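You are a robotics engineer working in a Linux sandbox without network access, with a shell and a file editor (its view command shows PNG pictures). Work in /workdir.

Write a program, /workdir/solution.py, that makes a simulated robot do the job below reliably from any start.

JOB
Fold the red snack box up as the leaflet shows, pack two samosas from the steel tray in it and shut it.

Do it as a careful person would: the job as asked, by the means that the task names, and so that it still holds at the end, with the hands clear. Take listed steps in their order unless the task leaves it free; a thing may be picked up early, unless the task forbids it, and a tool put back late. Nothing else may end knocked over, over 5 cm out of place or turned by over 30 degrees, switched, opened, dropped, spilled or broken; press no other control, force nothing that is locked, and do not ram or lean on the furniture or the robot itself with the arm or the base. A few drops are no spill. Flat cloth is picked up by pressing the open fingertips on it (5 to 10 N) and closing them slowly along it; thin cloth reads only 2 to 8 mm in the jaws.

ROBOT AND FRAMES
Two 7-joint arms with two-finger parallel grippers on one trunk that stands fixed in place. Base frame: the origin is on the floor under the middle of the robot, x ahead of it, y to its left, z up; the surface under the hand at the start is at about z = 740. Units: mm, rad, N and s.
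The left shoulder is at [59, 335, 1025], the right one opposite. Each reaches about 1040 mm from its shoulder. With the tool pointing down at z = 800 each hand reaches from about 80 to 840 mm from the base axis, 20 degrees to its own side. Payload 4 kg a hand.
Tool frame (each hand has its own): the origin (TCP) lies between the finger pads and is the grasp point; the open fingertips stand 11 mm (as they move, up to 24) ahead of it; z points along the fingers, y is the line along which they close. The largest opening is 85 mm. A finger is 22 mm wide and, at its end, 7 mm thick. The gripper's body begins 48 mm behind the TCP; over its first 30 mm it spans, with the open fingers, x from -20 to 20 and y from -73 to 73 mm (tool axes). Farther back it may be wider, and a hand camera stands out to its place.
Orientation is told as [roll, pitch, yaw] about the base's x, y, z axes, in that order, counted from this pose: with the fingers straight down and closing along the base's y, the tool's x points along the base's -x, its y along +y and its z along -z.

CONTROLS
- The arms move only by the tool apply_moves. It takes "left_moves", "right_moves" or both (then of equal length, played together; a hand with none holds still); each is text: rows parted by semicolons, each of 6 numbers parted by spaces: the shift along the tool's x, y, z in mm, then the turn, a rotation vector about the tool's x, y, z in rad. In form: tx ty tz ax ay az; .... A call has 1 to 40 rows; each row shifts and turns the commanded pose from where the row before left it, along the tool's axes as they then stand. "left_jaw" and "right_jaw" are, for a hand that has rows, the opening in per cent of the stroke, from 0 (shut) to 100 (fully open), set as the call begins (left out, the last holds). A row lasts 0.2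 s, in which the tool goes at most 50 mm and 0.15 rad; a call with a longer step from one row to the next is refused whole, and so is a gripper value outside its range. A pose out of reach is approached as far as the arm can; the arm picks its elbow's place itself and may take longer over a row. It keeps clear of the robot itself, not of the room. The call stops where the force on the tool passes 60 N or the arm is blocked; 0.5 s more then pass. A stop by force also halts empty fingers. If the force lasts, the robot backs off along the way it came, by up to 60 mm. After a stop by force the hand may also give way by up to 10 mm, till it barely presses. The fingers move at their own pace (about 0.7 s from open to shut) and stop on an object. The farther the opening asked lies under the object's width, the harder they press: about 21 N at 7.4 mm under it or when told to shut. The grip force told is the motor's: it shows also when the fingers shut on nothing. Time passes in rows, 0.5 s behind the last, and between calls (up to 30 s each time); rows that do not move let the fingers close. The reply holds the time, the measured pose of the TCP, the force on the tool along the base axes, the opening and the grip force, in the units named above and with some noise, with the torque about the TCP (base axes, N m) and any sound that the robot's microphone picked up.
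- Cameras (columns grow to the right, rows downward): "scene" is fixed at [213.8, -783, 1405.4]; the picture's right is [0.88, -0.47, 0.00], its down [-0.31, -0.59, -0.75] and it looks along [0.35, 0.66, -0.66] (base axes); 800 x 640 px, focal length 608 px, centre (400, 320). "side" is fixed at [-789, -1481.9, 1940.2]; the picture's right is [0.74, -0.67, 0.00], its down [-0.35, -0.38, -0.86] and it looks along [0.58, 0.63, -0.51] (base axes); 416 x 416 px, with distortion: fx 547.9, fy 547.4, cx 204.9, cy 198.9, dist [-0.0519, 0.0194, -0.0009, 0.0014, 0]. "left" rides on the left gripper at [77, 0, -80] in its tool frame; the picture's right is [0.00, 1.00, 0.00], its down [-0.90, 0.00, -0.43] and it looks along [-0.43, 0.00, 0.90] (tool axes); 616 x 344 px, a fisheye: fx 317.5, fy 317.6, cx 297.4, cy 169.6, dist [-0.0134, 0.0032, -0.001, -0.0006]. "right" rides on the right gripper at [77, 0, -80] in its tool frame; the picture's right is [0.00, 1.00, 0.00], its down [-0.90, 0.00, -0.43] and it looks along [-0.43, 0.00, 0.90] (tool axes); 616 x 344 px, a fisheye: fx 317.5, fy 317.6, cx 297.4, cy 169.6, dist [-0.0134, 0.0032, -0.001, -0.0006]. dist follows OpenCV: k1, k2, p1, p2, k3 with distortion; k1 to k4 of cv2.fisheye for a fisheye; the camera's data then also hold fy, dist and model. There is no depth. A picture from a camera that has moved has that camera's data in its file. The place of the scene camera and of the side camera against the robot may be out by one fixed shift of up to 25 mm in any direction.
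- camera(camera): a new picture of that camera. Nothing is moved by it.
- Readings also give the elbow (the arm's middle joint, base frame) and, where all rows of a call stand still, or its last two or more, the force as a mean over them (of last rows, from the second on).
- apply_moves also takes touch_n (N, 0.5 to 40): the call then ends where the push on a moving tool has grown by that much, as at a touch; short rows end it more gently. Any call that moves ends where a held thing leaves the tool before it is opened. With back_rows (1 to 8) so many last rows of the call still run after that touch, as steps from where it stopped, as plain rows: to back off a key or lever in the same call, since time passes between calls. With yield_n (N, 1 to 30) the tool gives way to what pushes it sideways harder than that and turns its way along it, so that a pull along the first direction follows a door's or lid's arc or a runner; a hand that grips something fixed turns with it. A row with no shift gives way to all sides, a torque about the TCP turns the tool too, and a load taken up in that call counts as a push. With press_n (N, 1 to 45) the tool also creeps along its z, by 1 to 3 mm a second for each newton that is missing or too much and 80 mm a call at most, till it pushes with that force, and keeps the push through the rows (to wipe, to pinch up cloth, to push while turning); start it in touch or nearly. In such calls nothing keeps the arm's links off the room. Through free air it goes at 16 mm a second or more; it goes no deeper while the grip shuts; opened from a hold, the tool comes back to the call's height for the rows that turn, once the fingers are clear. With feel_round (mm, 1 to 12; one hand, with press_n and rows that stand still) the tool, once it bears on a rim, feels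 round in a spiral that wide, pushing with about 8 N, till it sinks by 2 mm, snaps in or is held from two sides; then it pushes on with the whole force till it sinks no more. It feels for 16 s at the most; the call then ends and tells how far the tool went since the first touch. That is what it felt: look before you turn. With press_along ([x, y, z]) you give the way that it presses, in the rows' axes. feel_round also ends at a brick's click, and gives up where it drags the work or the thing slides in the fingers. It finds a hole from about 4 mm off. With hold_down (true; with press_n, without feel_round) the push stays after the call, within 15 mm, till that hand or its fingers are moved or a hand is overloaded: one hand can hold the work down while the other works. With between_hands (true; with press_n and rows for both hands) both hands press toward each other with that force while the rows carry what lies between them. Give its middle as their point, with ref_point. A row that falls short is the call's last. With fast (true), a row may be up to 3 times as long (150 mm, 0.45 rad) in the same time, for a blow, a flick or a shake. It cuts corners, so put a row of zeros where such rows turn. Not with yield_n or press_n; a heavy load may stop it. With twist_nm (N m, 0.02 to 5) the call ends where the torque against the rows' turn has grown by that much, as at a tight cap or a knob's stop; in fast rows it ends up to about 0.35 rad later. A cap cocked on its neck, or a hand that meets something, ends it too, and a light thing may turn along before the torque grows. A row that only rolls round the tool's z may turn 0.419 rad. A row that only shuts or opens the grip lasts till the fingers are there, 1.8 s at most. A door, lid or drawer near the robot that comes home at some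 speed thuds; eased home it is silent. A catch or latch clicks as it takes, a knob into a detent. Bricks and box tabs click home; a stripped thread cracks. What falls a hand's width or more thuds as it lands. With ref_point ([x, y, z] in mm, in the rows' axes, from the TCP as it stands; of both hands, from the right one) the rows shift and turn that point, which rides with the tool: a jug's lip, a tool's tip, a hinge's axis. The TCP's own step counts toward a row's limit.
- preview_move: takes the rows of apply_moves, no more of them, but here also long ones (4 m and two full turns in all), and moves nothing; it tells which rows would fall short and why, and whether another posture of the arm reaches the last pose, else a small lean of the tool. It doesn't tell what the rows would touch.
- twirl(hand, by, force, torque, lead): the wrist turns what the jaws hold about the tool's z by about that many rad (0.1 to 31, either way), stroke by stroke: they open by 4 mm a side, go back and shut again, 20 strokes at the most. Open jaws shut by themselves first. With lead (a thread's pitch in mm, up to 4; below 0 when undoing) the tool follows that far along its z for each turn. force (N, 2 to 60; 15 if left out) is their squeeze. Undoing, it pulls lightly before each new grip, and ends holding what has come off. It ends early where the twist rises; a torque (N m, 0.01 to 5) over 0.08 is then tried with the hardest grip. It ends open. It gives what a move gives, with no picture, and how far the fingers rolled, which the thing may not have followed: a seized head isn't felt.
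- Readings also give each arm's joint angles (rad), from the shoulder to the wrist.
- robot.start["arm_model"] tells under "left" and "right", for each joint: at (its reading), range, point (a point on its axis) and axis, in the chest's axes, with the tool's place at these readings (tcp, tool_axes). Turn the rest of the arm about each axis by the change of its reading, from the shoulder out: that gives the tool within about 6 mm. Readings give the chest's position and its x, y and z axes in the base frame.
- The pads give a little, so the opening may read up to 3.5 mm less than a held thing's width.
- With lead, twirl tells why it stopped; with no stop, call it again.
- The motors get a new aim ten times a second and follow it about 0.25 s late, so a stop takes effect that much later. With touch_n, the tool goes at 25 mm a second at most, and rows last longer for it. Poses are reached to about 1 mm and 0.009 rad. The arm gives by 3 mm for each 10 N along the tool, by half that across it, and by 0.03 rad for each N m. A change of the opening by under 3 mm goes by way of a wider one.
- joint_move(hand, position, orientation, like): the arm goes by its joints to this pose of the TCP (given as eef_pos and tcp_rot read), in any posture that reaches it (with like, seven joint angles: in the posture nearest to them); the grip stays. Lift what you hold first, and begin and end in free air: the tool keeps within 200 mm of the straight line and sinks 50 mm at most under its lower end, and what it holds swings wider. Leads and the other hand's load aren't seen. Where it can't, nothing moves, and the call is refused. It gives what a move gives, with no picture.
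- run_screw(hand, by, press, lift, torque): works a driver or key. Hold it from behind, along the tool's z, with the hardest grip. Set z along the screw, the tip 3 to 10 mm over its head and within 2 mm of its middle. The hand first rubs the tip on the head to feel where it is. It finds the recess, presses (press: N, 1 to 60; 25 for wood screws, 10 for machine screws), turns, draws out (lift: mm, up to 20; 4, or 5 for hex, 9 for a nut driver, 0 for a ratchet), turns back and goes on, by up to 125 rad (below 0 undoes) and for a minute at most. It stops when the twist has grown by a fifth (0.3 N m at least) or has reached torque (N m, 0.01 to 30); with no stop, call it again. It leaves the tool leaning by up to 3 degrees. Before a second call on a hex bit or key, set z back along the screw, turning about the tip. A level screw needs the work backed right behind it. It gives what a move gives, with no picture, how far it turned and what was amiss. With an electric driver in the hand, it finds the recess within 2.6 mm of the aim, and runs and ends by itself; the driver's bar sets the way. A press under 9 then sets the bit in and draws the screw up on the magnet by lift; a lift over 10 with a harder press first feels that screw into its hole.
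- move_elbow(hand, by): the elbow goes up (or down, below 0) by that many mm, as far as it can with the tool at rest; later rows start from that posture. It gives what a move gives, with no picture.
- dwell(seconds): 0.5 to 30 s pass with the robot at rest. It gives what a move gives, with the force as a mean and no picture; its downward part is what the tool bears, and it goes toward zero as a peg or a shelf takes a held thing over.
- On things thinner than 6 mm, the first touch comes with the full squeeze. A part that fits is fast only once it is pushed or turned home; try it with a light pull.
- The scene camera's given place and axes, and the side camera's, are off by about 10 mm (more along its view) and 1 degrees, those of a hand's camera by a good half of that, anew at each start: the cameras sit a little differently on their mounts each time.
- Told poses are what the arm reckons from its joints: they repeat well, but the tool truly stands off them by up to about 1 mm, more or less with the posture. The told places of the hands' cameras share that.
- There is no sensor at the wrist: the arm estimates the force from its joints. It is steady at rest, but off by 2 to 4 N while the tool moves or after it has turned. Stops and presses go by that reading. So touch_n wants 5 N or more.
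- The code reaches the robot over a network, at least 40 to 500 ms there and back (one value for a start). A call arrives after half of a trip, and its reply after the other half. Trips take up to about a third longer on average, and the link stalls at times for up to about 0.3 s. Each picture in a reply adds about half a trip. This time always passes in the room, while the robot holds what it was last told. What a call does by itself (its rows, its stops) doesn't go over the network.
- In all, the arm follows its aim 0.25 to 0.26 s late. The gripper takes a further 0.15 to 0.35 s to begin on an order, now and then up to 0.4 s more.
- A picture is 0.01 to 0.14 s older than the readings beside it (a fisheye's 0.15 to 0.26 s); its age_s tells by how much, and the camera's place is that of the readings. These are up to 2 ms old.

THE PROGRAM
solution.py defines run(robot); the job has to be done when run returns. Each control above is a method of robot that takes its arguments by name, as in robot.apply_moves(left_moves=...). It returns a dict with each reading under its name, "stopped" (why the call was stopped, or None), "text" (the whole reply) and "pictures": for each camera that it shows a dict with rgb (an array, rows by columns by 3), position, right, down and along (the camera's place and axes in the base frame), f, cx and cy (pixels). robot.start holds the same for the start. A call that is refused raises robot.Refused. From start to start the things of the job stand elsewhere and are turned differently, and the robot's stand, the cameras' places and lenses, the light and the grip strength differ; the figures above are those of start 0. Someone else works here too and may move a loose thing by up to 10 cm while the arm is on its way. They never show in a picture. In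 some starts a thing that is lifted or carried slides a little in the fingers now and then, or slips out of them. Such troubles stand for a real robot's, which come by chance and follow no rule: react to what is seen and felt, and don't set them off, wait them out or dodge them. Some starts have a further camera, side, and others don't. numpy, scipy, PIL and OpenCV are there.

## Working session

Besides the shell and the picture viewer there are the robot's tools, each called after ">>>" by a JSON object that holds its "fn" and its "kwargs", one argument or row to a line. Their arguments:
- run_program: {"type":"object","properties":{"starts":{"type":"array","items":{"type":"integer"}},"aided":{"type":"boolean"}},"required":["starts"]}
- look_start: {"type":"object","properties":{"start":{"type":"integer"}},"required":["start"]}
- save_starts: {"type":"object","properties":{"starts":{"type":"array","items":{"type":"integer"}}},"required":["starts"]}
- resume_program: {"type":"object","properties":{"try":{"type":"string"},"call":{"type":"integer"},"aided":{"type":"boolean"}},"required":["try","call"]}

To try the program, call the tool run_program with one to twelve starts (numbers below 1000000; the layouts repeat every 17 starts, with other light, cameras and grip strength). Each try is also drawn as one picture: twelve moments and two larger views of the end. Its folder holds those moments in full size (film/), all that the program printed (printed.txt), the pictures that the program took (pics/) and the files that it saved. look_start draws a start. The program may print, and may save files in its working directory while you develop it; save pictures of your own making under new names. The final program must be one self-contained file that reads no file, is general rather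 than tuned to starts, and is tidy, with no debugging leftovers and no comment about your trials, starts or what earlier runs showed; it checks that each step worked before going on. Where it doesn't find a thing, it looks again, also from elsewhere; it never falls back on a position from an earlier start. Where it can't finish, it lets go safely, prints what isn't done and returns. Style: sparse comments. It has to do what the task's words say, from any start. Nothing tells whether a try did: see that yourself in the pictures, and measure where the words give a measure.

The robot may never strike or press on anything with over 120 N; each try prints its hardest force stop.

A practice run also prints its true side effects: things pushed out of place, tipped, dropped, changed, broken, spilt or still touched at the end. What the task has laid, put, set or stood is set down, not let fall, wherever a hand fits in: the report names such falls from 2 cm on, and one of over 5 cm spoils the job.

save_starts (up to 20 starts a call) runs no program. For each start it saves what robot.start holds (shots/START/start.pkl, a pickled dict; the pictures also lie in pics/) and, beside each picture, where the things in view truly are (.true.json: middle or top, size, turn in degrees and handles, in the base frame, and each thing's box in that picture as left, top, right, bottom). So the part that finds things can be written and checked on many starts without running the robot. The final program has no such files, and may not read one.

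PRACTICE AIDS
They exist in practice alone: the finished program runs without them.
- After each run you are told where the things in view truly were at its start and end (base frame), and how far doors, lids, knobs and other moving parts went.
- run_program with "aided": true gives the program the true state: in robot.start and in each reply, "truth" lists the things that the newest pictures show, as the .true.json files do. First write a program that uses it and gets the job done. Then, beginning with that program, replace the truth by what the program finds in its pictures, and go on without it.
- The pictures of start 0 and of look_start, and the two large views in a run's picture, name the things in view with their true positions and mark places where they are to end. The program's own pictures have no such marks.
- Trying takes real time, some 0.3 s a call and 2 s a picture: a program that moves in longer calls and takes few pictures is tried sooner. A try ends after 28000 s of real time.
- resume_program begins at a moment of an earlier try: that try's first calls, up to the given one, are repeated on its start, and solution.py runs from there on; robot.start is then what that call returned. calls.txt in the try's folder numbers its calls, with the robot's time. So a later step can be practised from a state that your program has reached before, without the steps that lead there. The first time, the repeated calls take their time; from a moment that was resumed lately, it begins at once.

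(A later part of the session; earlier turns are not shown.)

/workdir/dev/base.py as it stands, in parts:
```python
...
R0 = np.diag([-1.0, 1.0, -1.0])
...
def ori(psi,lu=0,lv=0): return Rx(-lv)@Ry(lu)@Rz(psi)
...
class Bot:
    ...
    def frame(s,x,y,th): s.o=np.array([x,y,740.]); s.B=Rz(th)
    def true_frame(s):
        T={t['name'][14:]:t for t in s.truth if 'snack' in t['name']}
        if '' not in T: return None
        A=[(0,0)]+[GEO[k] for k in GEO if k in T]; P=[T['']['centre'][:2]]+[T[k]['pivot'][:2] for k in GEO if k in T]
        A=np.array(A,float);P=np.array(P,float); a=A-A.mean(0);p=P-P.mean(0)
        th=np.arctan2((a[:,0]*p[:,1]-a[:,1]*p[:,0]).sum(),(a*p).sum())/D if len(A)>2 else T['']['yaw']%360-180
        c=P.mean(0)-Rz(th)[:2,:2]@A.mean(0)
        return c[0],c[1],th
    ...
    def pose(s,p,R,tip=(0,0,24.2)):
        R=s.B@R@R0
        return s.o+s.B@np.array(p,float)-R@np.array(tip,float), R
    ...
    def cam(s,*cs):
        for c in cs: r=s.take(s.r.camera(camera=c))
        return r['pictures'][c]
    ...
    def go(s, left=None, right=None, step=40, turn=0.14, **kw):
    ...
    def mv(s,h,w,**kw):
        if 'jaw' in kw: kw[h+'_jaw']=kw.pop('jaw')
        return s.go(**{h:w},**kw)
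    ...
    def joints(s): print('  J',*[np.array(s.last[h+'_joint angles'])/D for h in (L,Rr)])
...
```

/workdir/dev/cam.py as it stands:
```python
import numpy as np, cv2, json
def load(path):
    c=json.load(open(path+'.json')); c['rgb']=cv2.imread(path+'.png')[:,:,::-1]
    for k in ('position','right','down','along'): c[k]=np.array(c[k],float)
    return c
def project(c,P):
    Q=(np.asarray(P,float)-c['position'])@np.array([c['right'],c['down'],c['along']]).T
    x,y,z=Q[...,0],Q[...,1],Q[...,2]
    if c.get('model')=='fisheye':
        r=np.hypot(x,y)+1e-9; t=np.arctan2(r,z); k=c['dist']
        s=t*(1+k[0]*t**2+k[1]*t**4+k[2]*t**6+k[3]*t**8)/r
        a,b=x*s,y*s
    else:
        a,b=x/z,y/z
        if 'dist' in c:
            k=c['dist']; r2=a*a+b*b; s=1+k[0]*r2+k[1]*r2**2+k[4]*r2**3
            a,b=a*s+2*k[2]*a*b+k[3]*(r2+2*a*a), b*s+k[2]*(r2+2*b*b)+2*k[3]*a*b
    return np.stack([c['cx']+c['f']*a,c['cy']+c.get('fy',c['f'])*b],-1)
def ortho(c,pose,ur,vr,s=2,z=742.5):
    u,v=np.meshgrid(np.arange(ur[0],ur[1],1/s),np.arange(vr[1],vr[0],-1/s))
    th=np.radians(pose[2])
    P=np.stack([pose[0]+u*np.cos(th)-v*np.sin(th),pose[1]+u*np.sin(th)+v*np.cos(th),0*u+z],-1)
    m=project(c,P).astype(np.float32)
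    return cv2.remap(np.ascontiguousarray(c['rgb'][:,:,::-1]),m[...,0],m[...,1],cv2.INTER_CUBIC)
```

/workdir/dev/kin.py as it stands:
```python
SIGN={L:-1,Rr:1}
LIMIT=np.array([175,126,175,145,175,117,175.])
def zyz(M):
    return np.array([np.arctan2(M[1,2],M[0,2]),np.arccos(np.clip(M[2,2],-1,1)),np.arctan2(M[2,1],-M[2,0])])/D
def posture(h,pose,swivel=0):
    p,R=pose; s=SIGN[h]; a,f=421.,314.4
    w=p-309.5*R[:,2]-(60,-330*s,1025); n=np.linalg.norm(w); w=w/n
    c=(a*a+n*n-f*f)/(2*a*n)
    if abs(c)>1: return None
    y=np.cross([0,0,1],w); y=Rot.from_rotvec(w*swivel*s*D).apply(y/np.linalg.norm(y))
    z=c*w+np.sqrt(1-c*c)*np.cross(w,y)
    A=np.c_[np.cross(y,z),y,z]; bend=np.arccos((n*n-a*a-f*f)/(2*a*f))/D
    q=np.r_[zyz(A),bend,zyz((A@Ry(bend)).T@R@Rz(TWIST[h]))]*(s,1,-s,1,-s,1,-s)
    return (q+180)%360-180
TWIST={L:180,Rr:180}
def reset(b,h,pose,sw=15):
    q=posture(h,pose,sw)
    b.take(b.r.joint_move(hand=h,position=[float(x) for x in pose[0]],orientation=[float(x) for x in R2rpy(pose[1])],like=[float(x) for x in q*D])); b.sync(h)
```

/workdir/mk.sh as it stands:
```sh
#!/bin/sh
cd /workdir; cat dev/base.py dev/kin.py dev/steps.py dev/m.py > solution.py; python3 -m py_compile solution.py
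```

View /workdir/pics/s.png

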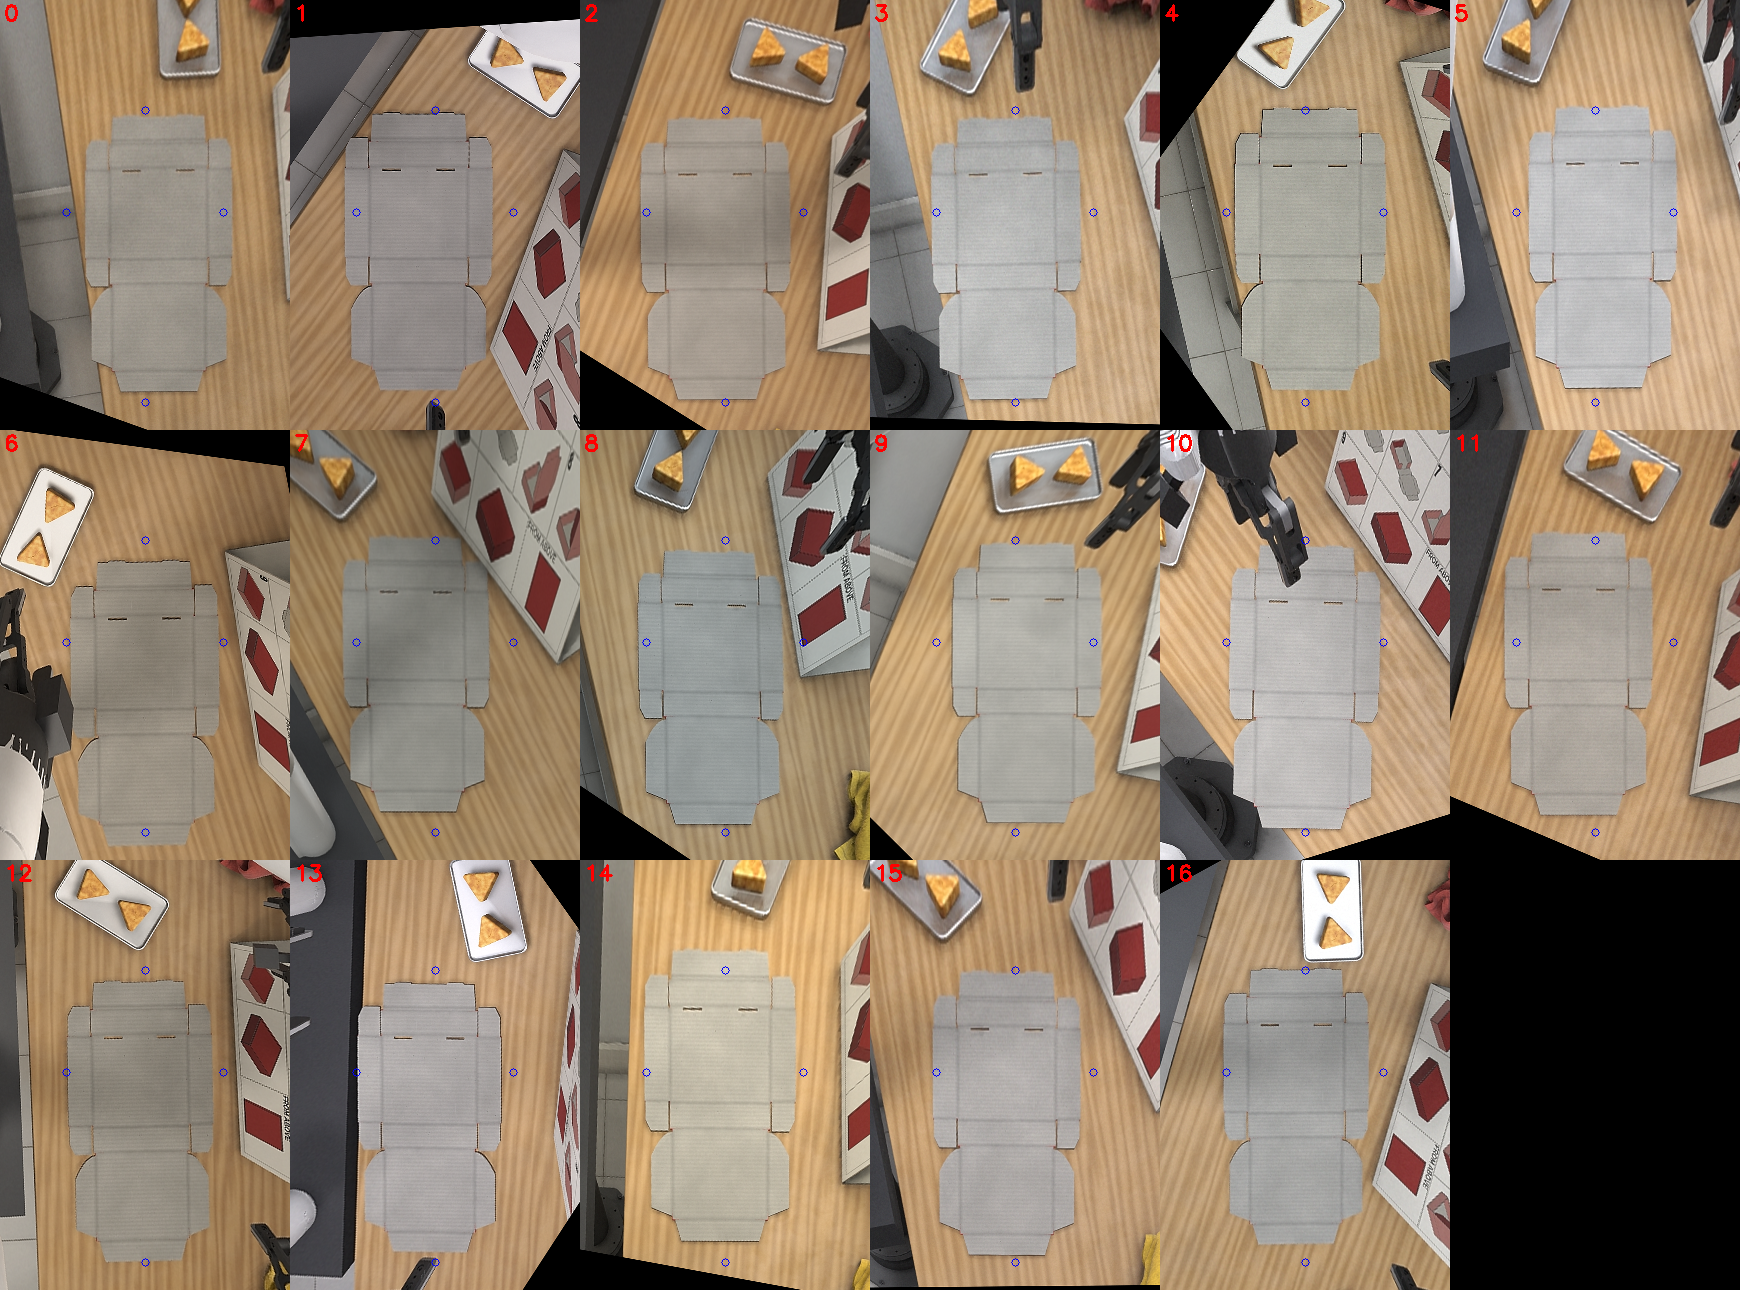

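```bash
cd /workdir
for r in runs/04[0-9]* runs/05*; do echo $r $(ls $r/pics | grep -c png) $(ls $r/pics | grep -c true) $(ls $r/pics | grep -E 'left|right' | grep -c png); done; ls runs/053*/ runs/053*/pics; cat runs/053*/pics/$(ls runs/053*/pics | grep left.json | tail -1); python3 -c "
import json,glob,pickle
for s in range(17):
    d=pickle.load(open('shots/%d/start.pkl'%s,'rb'))
    p=d['pictures']; print(s,list(p),[round(x) for x in p['scene']['position']],round(p['scene']['f']),p['scene']['rgb'].shape,p['right']['rgb'].shape,round(p['right']['f']),round(p['left']['f']),[round(x) for x in d['left_eef_pos']],[round(x) for x in d['right_eef_pos']], d['chest position'] if 'chest position' in d else '')
print(d.keys()); print({k:v for k,v in p['right'].items() if k!='rgb'})
"
```

```text
runs/040_start14 7 0 2
runs/041_start14 3 0 0
runs/042_start14 5 0 1
runs/043_start14 3 0 0
runs/044_start14 3 0 1
runs/045_start14 2 0 0
runs/046_start14 4 0 0
runs/047_start14 6 0 0
runs/048_start14 3 0 0
runs/049_start14 7 0 1
runs/050_start14 4 0 0
runs/051_start14 3 0 0
runs/052_start14 5 0 1
runs/053_start14 5 0 1
runs/053_start14/:
calls.txt
film
film.png
pics
printed.txt
solution.py

runs/053_start14/pics:
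232_scene.json
232_scene.png
240_scene.json
240_scene.png
249_scene.json
249_scene.png
252_scene.json
252_scene.png
253_left.json
253_left.png
{"position": [482.0, 165.1, 997.6], "right": [0.0427, -0.9895, 0.1378], "down": [-0.9046, 0.0202, 0.4258], "along": [-0.4242, -0.1429, -0.8942], "f": 317.5, "cx": 297.4, "cy": 169.6, "fy": 317.6, "dist": [-0.0134, 0.0032, -0.001, -0.0006], "model": "fisheye", "age_s": 0.186}0 ['scene', 'right', 'left', 'side'] [214, -783, 1405] 608 (640, 800, 3) (344, 616, 3) 318 318 [498, 218, 992] [476, -263, 1050] [0.1, 0.1, 1024.8]
1 ['scene', 'right', 'left', 'side'] [29, 424, 1529] 879 (640, 800, 3) (344, 616, 3) 318 318 [496, 222, 1005] [435, -148, 1049] [0.2, 0.1, 1024.6]
2 ['scene', 'right', 'left', 'side'] [333, -715, 1480] 663 (640, 800, 3) (344, 616, 3) 318 318 [570, 312, 977] [525, -139, 1003] [0.1, 0.0, 1024.8]
3 ['scene', 'right', 'left', 'side'] [388, -740, 1426] 601 (640, 800, 3) (344, 616, 3) 318 318 [423, 180, 1066] [507, -195, 1046] [0.1, 0.0, 1024.7]
4 ['scene', 'right', 'left', 'side'] [57, 500, 1455] 879 (640, 800, 3) (344, 616, 3) 318 318 [450, 362, 1079] [374, -39, 1072] [-0.2, 0.1, 1024.7]
5 ['scene', 'right', 'left', 'side'] [7, -1154, 1584] 879 (640, 800, 3) (344, 616, 3) 318 318 [375, 32, 1029] [498, -381, 979] [-0.1, 0.1, 1024.8]
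6 ['scene', 'right', 'left', 'side'] [595, 457, 1510] 733 (640, 800, 3) (344, 616, 3) 318 318 [420, 186, 1073] [525, -252, 1018] [0.0, -0.1, 1024.8]
7 ['scene', 'right', 'left', 'side'] [121, -1052, 1507] 879 (640, 800, 3) (344, 616, 3) 318 318 [474, 355, 1043] [532, -105, 974] [-0.1, 0.1, 1024.6]
8 ['scene', 'right', 'left', 'side'] [-4, -782, 1453] 661 (640, 800, 3) (344, 616, 3) 318 318 [375, 27, 1045] [466, -372, 1021] [0.1, -0.0, 1024.7]
9 ['scene', 'right', 'left', 'side'] [152, -1082, 1673] 879 (640, 800, 3) (344, 616, 3) 318 318 [434, 153, 1071] [497, -221, 1020] [0.0, 0.1, 1024.8]
10 ['scene', 'right', 'left', 'side'] [338, -633, 1551] 727 (640, 800, 3) (344, 616, 3) 318 318 [486, 241, 1002] [495, -225, 1067] [-0.1, -0.0, 1024.8]
11 ['scene', 'right', 'left', 'side'] [337, -818, 1460] 666 (640, 800, 3) (344, 616, 3) 318 318 [428, 168, 1080] [500, -212, 1042] [0.1, 0.0, 1024.7]
12 ['scene', 'right', 'left', 'side'] [103, 288, 1613] 674 (640, 800, 3) (344, 616, 3) 318 318 [528, 128, 988] [456, -296, 1039] [0.1, -0.1, 1024.7]
13 ['scene', 'right', 'left', 'side'] [820, 483, 1421] 744 (640, 800, 3) (344, 616, 3) 318 318 [436, 324, 1079] [533, -104, 1015] [0.2, 0.1, 1024.7]
14 ['scene', 'right', 'left', 'side'] [318, -746, 1340] 646 (640, 800, 3) (344, 616, 3) 318 318 [563, 350, 985] [527, -133, 1016] [-0.1, 0.2, 1024.8]
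15 ['scene', 'right', 'left', 'side'] [297, -918, 1337] 630 (640, 800, 3) (344, 616, 3) 318 318 [453, 80, 1045] [482, -251, 988] [-0.0, 0.1, 1024.7]
16 ['scene', 'right', 'left', 'side'] [63, 351, 1603] 724 (640, 800, 3) (344, 616, 3) 318 318 [480, 254, 1062] [500, -214, 1058] [0.0, -0.0, 1024.6]
dict_keys(['stopped', 'text', 't', 'left_eef_pos', 'left_tcp_rot', 'left_contact_force', 'left_moment', 'left_opening', 'left_grasp_force', 'left_joint angles', 'left_elbow', 'right_eef_pos', 'right_tcp_rot', 'right_contact_force', 'right_moment', 'right_opening', 'right_grasp_force', 'right_joint angles', 'right_elbow', 'chest position', 'chest axes', 'pictures', 'arm_model'])
{'position': array([ 422.3, -213.5, 1138.2]), 'right': array([-0.0017,  1.    ,  0.001 ]), 'down': array([0.9022, 0.0011, 0.4312]), 'along': array([ 0.4312,  0.0016, -0.9022]), 'f': 317.5, 'cx': 297.4, 'cy': 169.6, 'fy': 317.6, 'dist': array([-0.0134,  0.0032, -0.001 , -0.0006]), 'model': 'fisheye', 'age_s': 0.189}
```

```bash
cd /workdir; cat > /tmp/p.py <<'E'
import cv2,numpy as np,glob
fs=['shots/0/pics/000_right.png','shots/7/pics/000_right.png']+sorted(glob.glob('runs/040*/pics/*left.png')+glob.glob('runs/040*/pics/*right.png')+glob.glob('runs/049*/pics/*left.png')+glob.glob('runs/053*/pics/*left.png'))
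print(fs)
ims=[cv2.resize(cv2.imread(f),None,fx=1.3,fy=1.3,interpolation=cv2.INTER_CUBIC) for f in fs[:6]]
cv2.imwrite('pics/s.png',np.vstack([np.hstack(ims[i:i+2]) for i in range(0,6,2)]))
E
python3 /tmp/p.py
```

```text
['shots/0/pics/000_right.png', 'shots/7/pics/000_right.png', 'runs/040_start14/pics/000_left.png', 'runs/040_start14/pics/000_right.png', 'runs/049_start14/pics/212_left.png', 'runs/053_start14/pics/253_left.png']
```

View /workdir/pics/s.png

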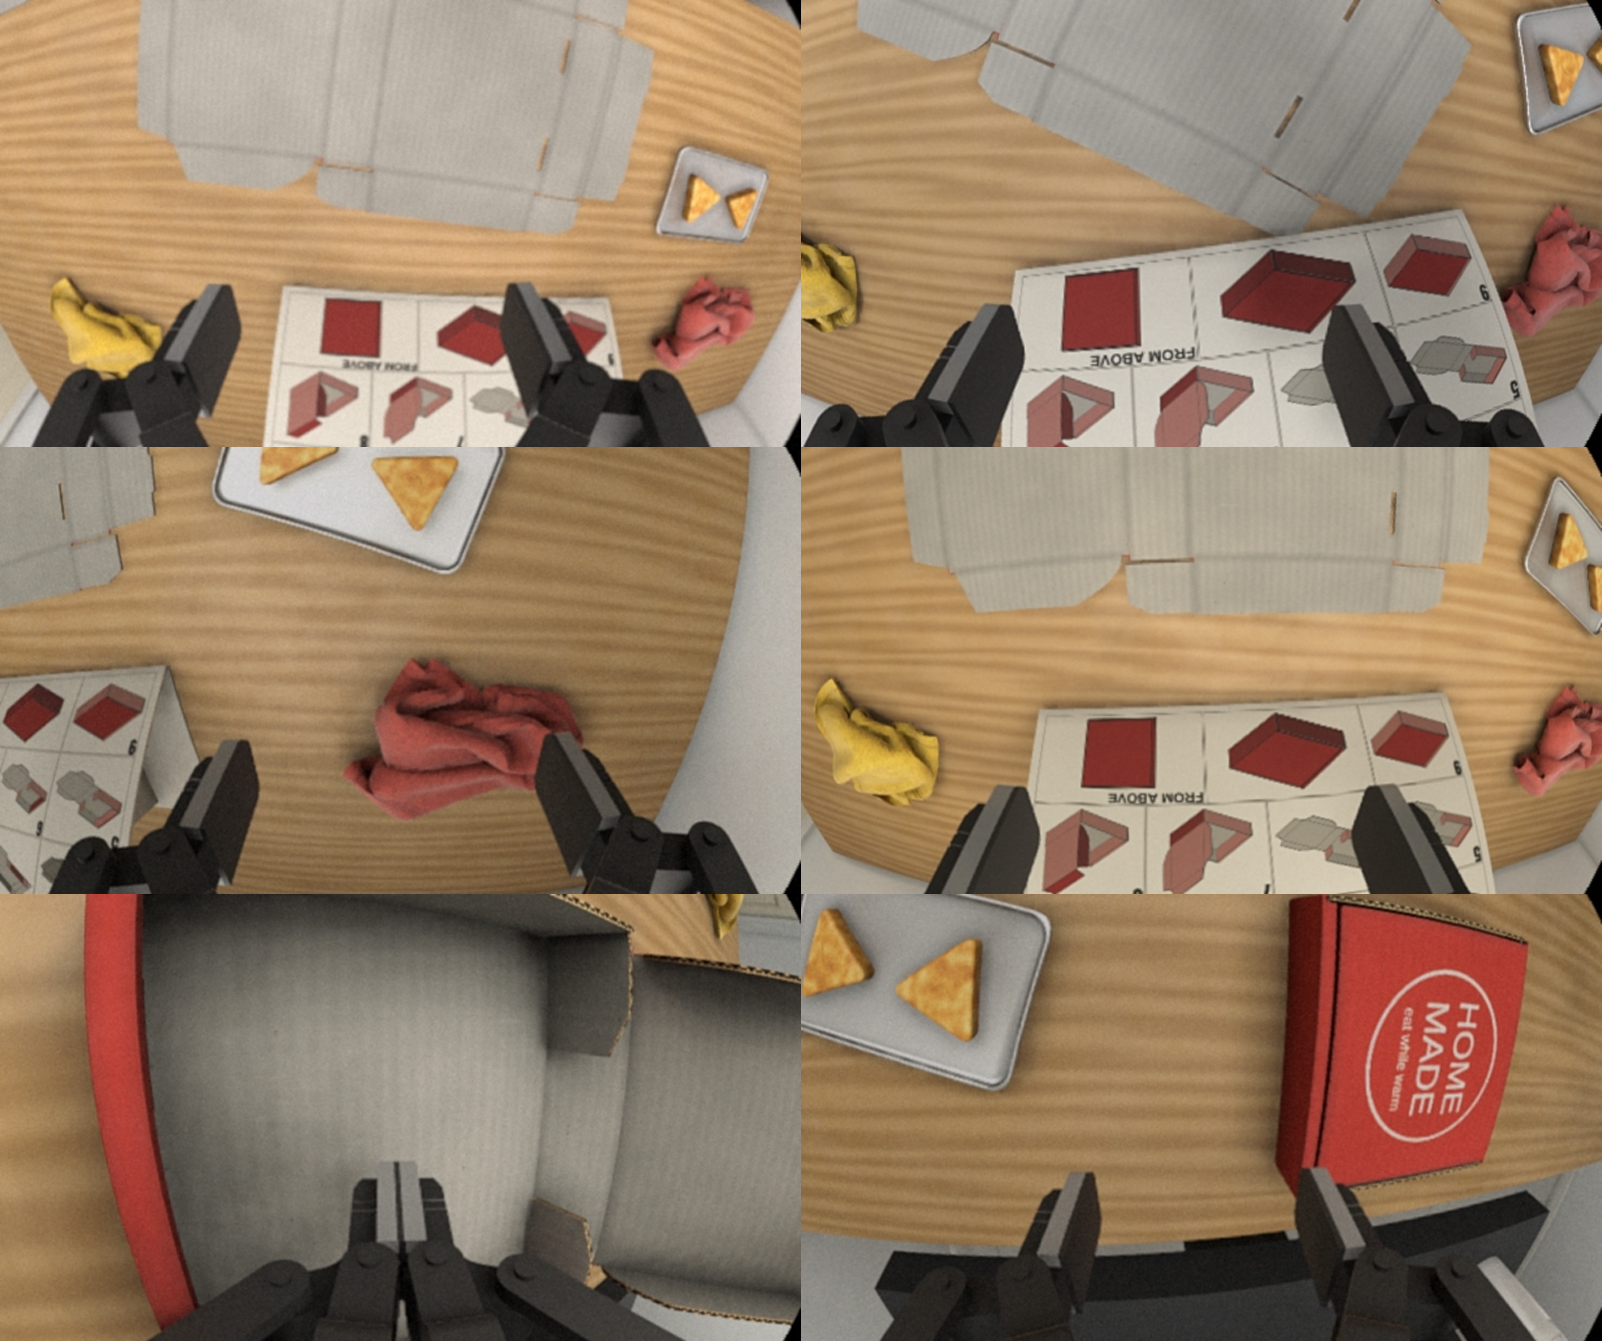

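```bash
cd /workdir; cat > dev/m.py <<'E'
DATA=[]
def snap(b,tag,*cams):
    for c in cams:
        p=b.cam(c); DATA.append(dict(tag=tag,cam=c,pic=p,last={k:v for k,v in b.last.items() if k not in('pictures','truth')},truth=b.truth))
def main(robot):
    b=Bot(robot); b.frame(*b.true_frame())
    park={L:(np.array([380,380,1050.]),R0),Rr:(np.array([380,-480,1050.]),R0)}
    DATA.extend(dict(tag='start',cam=c,pic=p,last={k:v for k,v in b.last.items() if k not in('pictures','truth')},truth=b.truth) for c,p in robot.start['pictures'].items())
    try:
        b.go(left=park[L],right=park[Rr]); snap(b,'park','scene')
        for h,views in ((Rr,[(30,-80,250,180),(0,-130,250,100),(0,-40,250,270),(-90,-120,110,180),(90,-120,110,180),(60,-280,110,180)]),(L,[(30,0,250,180),(0,-40,250,90),(0,40,250,250),(-90,120,110,180),(90,120,110,180)])):
            for u,v,H,psi in views:
                try: b.mv(h,b.pose((u,v,H),ori(psi,-10 if h==L else 0),(0,0,0)))
                except Short: pass
                snap(b,'view',h)
            b.joints()
            b.mv(h,(park[h][0],b.cmd[h][1]))
    finally: pickle.dump(DATA,open('data.pkl','wb'))
E
./mk.sh
```

```text
(no output)
```

>>> {"fn": "run_program", "kwargs": {
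  "starts": [14,7],
  "aided": true
}}

```text
start 14: the program ran to its end; ended at 35 s after 26 calls; force stops 0; side effects: none; picture: runs/054_start14/film.png
truly, at the start (base frame, mm): red snack box middle [411.0, -46.0, 741.0], turned -178.0 degrees; samosa middle [455.0, 287.0, 753.0], turned -8.0 degrees; red snack box inside top [411.0, -48.0, 743.0], turned -178.0 degrees; samosa middle [484.0, 365.0, 753.0], turned 152.0 degrees; steel tray middle [471.0, 327.0, 745.0], turned -20.0 degrees; red snack box left back ear middle [536.0, -157.0, 741.0], turned to 0.0 degrees (shut 90.0, open 0.0); red baby t-shirt middle [723.0, 417.0, 760.0], its own corners (two of the hem, then the upper outer ends) [[679.0, 438.0, 741.0], [711.0, 435.0, 742.0], [661.0, 448.0, 743.0], [754.0, 363.0, 741.0]], the middle of its top edge [730.0, 486.0, 742.0], 28% lying open; red snack box left side middle [533.0, -42.0, 741.0], turned to 0.0 degrees (shut 90.0, open 0.0); leaflet middle [742.0, -67.0, 873.0], turned -87.0 degrees; red snack box back wall middle [415.0, -162.0, 741.0], turned to -0.0 degrees (shut 90.0, open 0.0); red snack box left lid wing middle [530.0, -273.0, 741.0], turned to 0.0 degrees (shut 90.0, open 0.0); red snack box lid middle [419.0, -273.0, 741.0], turned to 0.0 degrees (shut 90.0, open 0.0); red snack box left front ear middle [528.0, 76.0, 741.0], turned to -0.0 degrees (shut 90.0, open 0.0); red snack box right back ear middle [294.0, -165.0, 741.0], turned to 0.0 degrees (shut 90.0, open 0.0); red snack box front wall middle [408.0, 70.0, 741.0], turned to -0.0 degrees (shut 90.0, open 0.0); red snack box inner wall middle [406.0, 126.0, 741.0], turned to 0.0 degrees (shut 90.0, open 0.0)
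truly, at the end (base frame, mm): red snack box middle [411.0, -46.0, 741.0], turned -178.0 degrees; samosa middle [455.0, 287.0, 753.0], turned -8.0 degrees; red snack box inside top [411.0, -48.0, 743.0], turned -178.0 degrees; samosa middle [484.0, 365.0, 753.0], turned 152.0 degrees; steel tray middle [471.0, 327.0, 745.0], turned -20.0 degrees; red snack box lid flap middle [422.0, -379.0, 741.0], turned to 0.0 degrees (shut 90.0, open 0.0); red snack box lid middle [419.0, -273.0, 741.0], turned to 0.0 degrees (shut 90.0, open 0.0); red snack box right lid wing middle [308.0, -280.0, 741.0], turned to 0.0 degrees (shut 90.0, open 0.0); red snack box left lid wing middle [530.0, -273.0, 741.0], turned to 0.0 degrees (shut 90.0, open 0.0); red snack box inner wall middle [406.0, 126.0, 741.0], turned to 0.0 degrees (shut 90.0, open 0.0); red snack box wall top middle [407.0, 98.0, 741.0], turned to -0.0 degrees (shut 90.0, open 0.0); red snack box front wall middle [408.0, 70.0, 741.0], turned to -0.0 degrees (shut 90.0, open 0.0); red snack box back wall middle [415.0, -162.0, 741.0], turned to -0.0 degrees (shut 90.0, open 0.0); red snack box right back ear middle [294.0, -165.0, 741.0], turned to 0.0 degrees (shut 90.0, open 0.0); red snack box right front ear middle [287.0, 68.0, 741.0], turned to -0.0 degrees (shut 90.0, open 0.0)
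truly, parts that move: red snack box left back ear turns from 90 (shut) to 0 (open) degrees: 0 at the start, 0 to 0 on the way, 0 at the end; red snack box left side turns from 90 (shut) to 0 (open) degrees: 0 at the start, 0 to 0 on the way, 0 at the end; red snack box back wall turns from 90 (shut) to 0 (open) degrees: -0 at the start, -0 to -0 on the way, -0 at the end; red snack box left lid wing turns from 90 (shut) to 0 (open) degrees: 0 at the start, 0 to 0 on the way, 0 at the end; red snack box lid turns from 90 (shut) to 0 (open) degrees: 0 at the start, 0 to 0 on the way, 0 at the end; red snack box left front ear turns from 90 (shut) to 0 (open) degrees: -0 at the start, -0 to -0 on the way, -0 at the end; red snack box right back ear turns from 90 (shut) to 0 (open) degrees: 0 at the start, 0 to 0 on the way, 0 at the end; red snack box front wall turns from 90 (shut) to 0 (open) degrees: -0 at the start, -0 to -0 on the way, -0 at the end
  J [  28.3    2.5   39.6  103.8   -1.7   74.3 -168.3] [-17.5  32.5 -26.  107.2  19.4  44.7 -17.1]
   >> left hand out of reach, approached as far as the arm can: row 8 (row 8: joint 6, 7 at its end (1 is at the shoulder); short by 7.0 mm and 0.052 rad)
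#16 ABORT l[ -0.9 290.5 266.2] F[ 1.5  0.4 -0.7] r[ -45.5 -433.1  285.6] F[ 2.3 -0.6 -0.3]  | box 0.1 -0.1 0.1 z0 t0
   >> left hand out of reach, approached as far as the arm can: row 1 (row 1: joint 6, 7 at its end (1 is at the shoulder); short by 36.0 mm and 0.07 rad)
#18 ABORT l[ -2.  289.7 266.5] F[ 1.2  0.1 -1.4] r[ -45.5 -433.1  285.5] F[ 2.3 -0.9 -0.1]  | box 0.1 -0.1 0.1 z0 t0
   >> left hand out of reach, approached as far as the arm can: row 1 (row 1: joint 6, 7 at its end (1 is at the shoulder); short by 10.0 mm and 0.122 rad)
#20 ABORT l[ -1.7 290.8 265.2] F[ 0.2 -0.4 -0.8] r[ -45.5 -433.1  285.6] F[ 2.1 -0.8  0.6]  | box 0.1 -0.1 0.1 z0 t0
   >> left hand out of reach, approached as far as the arm can: row 1 (row 1: joint 6, 7 at its end (1 is at the shoulder); short by 15.0 mm and 0.122 rad)
#22 ABORT l[ -2.8 291.2 264.3] F[ 1.4 -0.8 -0.7] r[ -45.5 -433.   285.6] F[ 2.3 -1.1  0.8]  | box 0.1 -0.1 0.1 z0 t0
   >> left hand out of reach, approached as far as the arm can: row 1 (row 1: joint 6, 7 at its end (1 is at the shoulder); short by 15.0 mm and 0.122 rad)
#24 ABORT l[ -3.9 291.4 263.5] F[ 3.  -0.2 -0.7] r[ -45.5 -433.1  285.6] F[ 2.3 -1.1  1.2]  | box 0.1 -0.1 0.1 z0 t0
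  J [  62.2   66.4  133.3  107.2  -53.6  117.1 -175.5] [-49.8   8.5 -28.4  97.7   4.3  74.9  22.3]

start 7: the program ran to its end; ended at 36 s after 26 calls; force stops 0; side effects: none; picture: runs/054_start7/film.png
truly, at the start (base frame, mm): red snack box middle [432.0, -73.0, 741.0], turned 152.0 degrees; samosa middle [405.0, 344.0, 753.0], turned -167.0 degrees; red snack box inside top [431.0, -75.0, 743.0], turned 152.0 degrees; samosa middle [435.0, 267.0, 753.0], turned 33.0 degrees; red snack box left side middle [539.0, -130.0, 741.0], turned to 0.0 degrees (shut 90.0, open 0.0); leaflet middle [718.0, -34.0, 873.0], turned -82.0 degrees; red snack box left front ear middle [593.0, -25.0, 741.0], turned to -0.0 degrees (shut 90.0, open 0.0); red snack box left back ear middle [485.0, -232.0, 741.0], turned to 0.0 degrees (shut 90.0, open 0.0); red snack box front wall middle [485.0, 30.0, 741.0], turned to -0.0 degrees (shut 90.0, open 0.0); red snack box wall top middle [498.0, 54.0, 741.0], turned to -0.0 degrees (shut 90.0, open 0.0); red snack box back wall middle [378.0, -176.0, 741.0], turned to -0.0 degrees (shut 90.0, open 0.0); red snack box inner wall middle [511.0, 79.0, 741.0], turned to 0.0 degrees (shut 90.0, open 0.0); steel tray middle [421.0, 307.0, 745.0], turned 21.0 degrees; red snack box right side middle [324.0, -17.0, 741.0], turned to 0.0 degrees (shut 90.0, open 0.0); red snack box right front ear middle [379.0, 87.0, 741.0], turned to -0.0 degrees (shut 90.0, open 0.0); red snack box left lid wing middle [423.0, -329.0, 741.0], turned to 0.0 degrees (shut 90.0, open 0.0)
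truly, at the end (base frame, mm): red snack box middle [432.0, -73.0, 741.0], turned 152.0 degrees; samosa middle [405.0, 344.0, 753.0], turned -167.0 degrees; red snack box inside top [431.0, -75.0, 743.0], turned 152.0 degrees; samosa middle [435.0, 267.0, 753.0], turned 33.0 degrees; steel tray middle [421.0, 307.0, 745.0], turned 21.0 degrees; red snack box lid flap middle [277.0, -369.0, 741.0], turned to 0.0 degrees (shut 90.0, open 0.0); red snack box left lid wing middle [423.0, -329.0, 741.0], turned to 0.0 degrees (shut 90.0, open 0.0); red snack box lid middle [326.0, -275.0, 741.0], turned to 0.0 degrees (shut 90.0, open 0.0); red snack box left back ear middle [485.0, -232.0, 741.0], turned to 0.0 degrees (shut 90.0, open 0.0); red baby t-shirt middle [673.0, 367.0, 760.0], its own corners (two of the hem, then the upper outer ends) [[629.0, 388.0, 741.0], [661.0, 384.0, 742.0], [611.0, 397.0, 743.0], [704.0, 313.0, 741.0]], the middle of its top edge [681.0, 436.0, 742.0], 28% lying open; yellow baby t-shirt middle [673.0, -580.0, 763.0], its own corners (two of the hem, then the upper outer ends) [[729.0, -628.0, 775.0], [577.0, -630.0, 742.0], [659.0, -484.0, 741.0], [748.0, -611.0, 767.0]], the middle of its top edge [739.0, -625.0, 742.0], 25% lying open; red snack box right front ear middle [379.0, 87.0, 741.0], turned to -0.0 degrees (shut 90.0, open 0.0); red snack box right lid wing middle [226.0, -226.0, 741.0], turned to 0.0 degrees (shut 90.0, open 0.0); red snack box back wall middle [378.0, -176.0, 741.0], turned to -0.0 degrees (shut 90.0, open 0.0)
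truly, parts that move: red snack box left side turns from 90 (shut) to 0 (open) degrees: 0 at the start, 0 to 0 on the way, 0 at the end; red snack box left front ear turns from 90 (shut) to 0 (open) degrees: -0 at the start, -0 to -0 on the way, -0 at the end; red snack box left back ear turns from 90 (shut) to 0 (open) degrees: 0 at the start, 0 to 0 on the way, 0 at the end; red snack box front wall turns from 90 (shut) to 0 (open) degrees: -0 at the start, -0 to -0 on the way, -0 at the end; red snack box wall top turns from 90 (shut) to 0 (open) degrees: -0 at the start, -0 to -0 on the way, -0 at the end; red snack box back wall turns from 90 (shut) to 0 (open) degrees: -0 at the start, -0 to -0 on the way, -0 at the end; red snack box inner wall turns from 90 (shut) to 0 (open) degrees: 0 at the start, 0 to 0 on the way, 0 at the end; red snack box right side turns from 90 (shut) to 0 (open) degrees: 0 at the start, 0 to 0 on the way, 0 at the end
  J [  68.4   10.    90.1  104.5  -10.3   75.7 -155.8] [-25.3  20.2 -26.6 129.2  16.1  33.6 -40.8]
   >> left hand out of reach, approached as far as the arm can: row 8 (row 8: joint 6, 7 at its end (1 is at the shoulder); short by 18.0 mm and 0.105 rad)
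#16 ABORT l[-155.2  248.9  263.8] F[0.2 0.2 0.7] r[ 143.1 -383.8  286. ] F[-0.8  1.4  1.2]  | box 0.2 0.3 0.2 z0 t0
   >> left hand out of reach, approached as far as the arm can: row 1 (row 1: joint 6, 7 at its end (1 is at the shoulder); short by 35.0 mm and 0.017 rad)
#18 ABORT l[-155.2  247.   262.6] F[0.7 0.9 0.3] r[ 143.1 -383.6  286. ] F[-1.1  1.4  1.4]  | box 0.2 0.3 0.2 z0 t0
   >> left hand out of reach, approached as far as the arm can: row 1 (row 1: joint 6, 7 at its end (1 is at the shoulder); short by 12.0 mm and 0.122 rad)
#20 ABORT l[-156.3  246.8  262.9] F[1.1 1.2 1.1] r[ 143.1 -383.6  286.1] F[-1.   1.5  1.3]  | box 0.2 0.3 0.2 z0 t0
   >> left hand out of reach, approached as far as the arm can: row 1 (row 1: joint 6, 7 at its end (1 is at the shoulder); short by 16.0 mm and 0.122 rad)
#22 ABORT l[-156.2  247.3  261.5] F[1.2 1.1 0.3] r[ 143.1 -383.7  286.1] F[-1.   1.3  1.1]  | box 0.2 0.3 0.2 z0 t0
   >> left hand out of reach, approached as far as the arm can: row 1 (row 1: joint 6, 7 at its end (1 is at the shoulder); short by 23.0 mm and 0.122 rad)
#24 ABORT l[-156.   247.1  260.3] F[1.7 1.  0.1] r[ 143.1 -383.6  286.1] F[-1.   1.2  1. ]  | box 0.2 0.3 0.2 z0 t0
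  J [  64.7   65.9  130.5  105.5  -56.1  117.1 -175.4] [-49.4   8.7 -28.2  97.5   4.3  74.9  -7. ]
```

```bash
cd /workdir
cat > /tmp/p.py <<'E'
import sys,pickle; sys.path.insert(0,'/workdir/dev')
from cam import *
d=pickle.load(open('/workdir/runs/054_start14/data.pkl','rb'))
ims=[cv2.resize(x['pic']['rgb'][:,:,::-1],None,fx=1,fy=1) for x in d if x['tag']=='view' and x['cam']=='right']
cv2.imwrite('/workdir/pics/s.png',np.vstack([np.hstack(ims[i:i+2]) for i in range(0,6,2)]))
E
python3 /tmp/p.py
```

```text
(no output)
```

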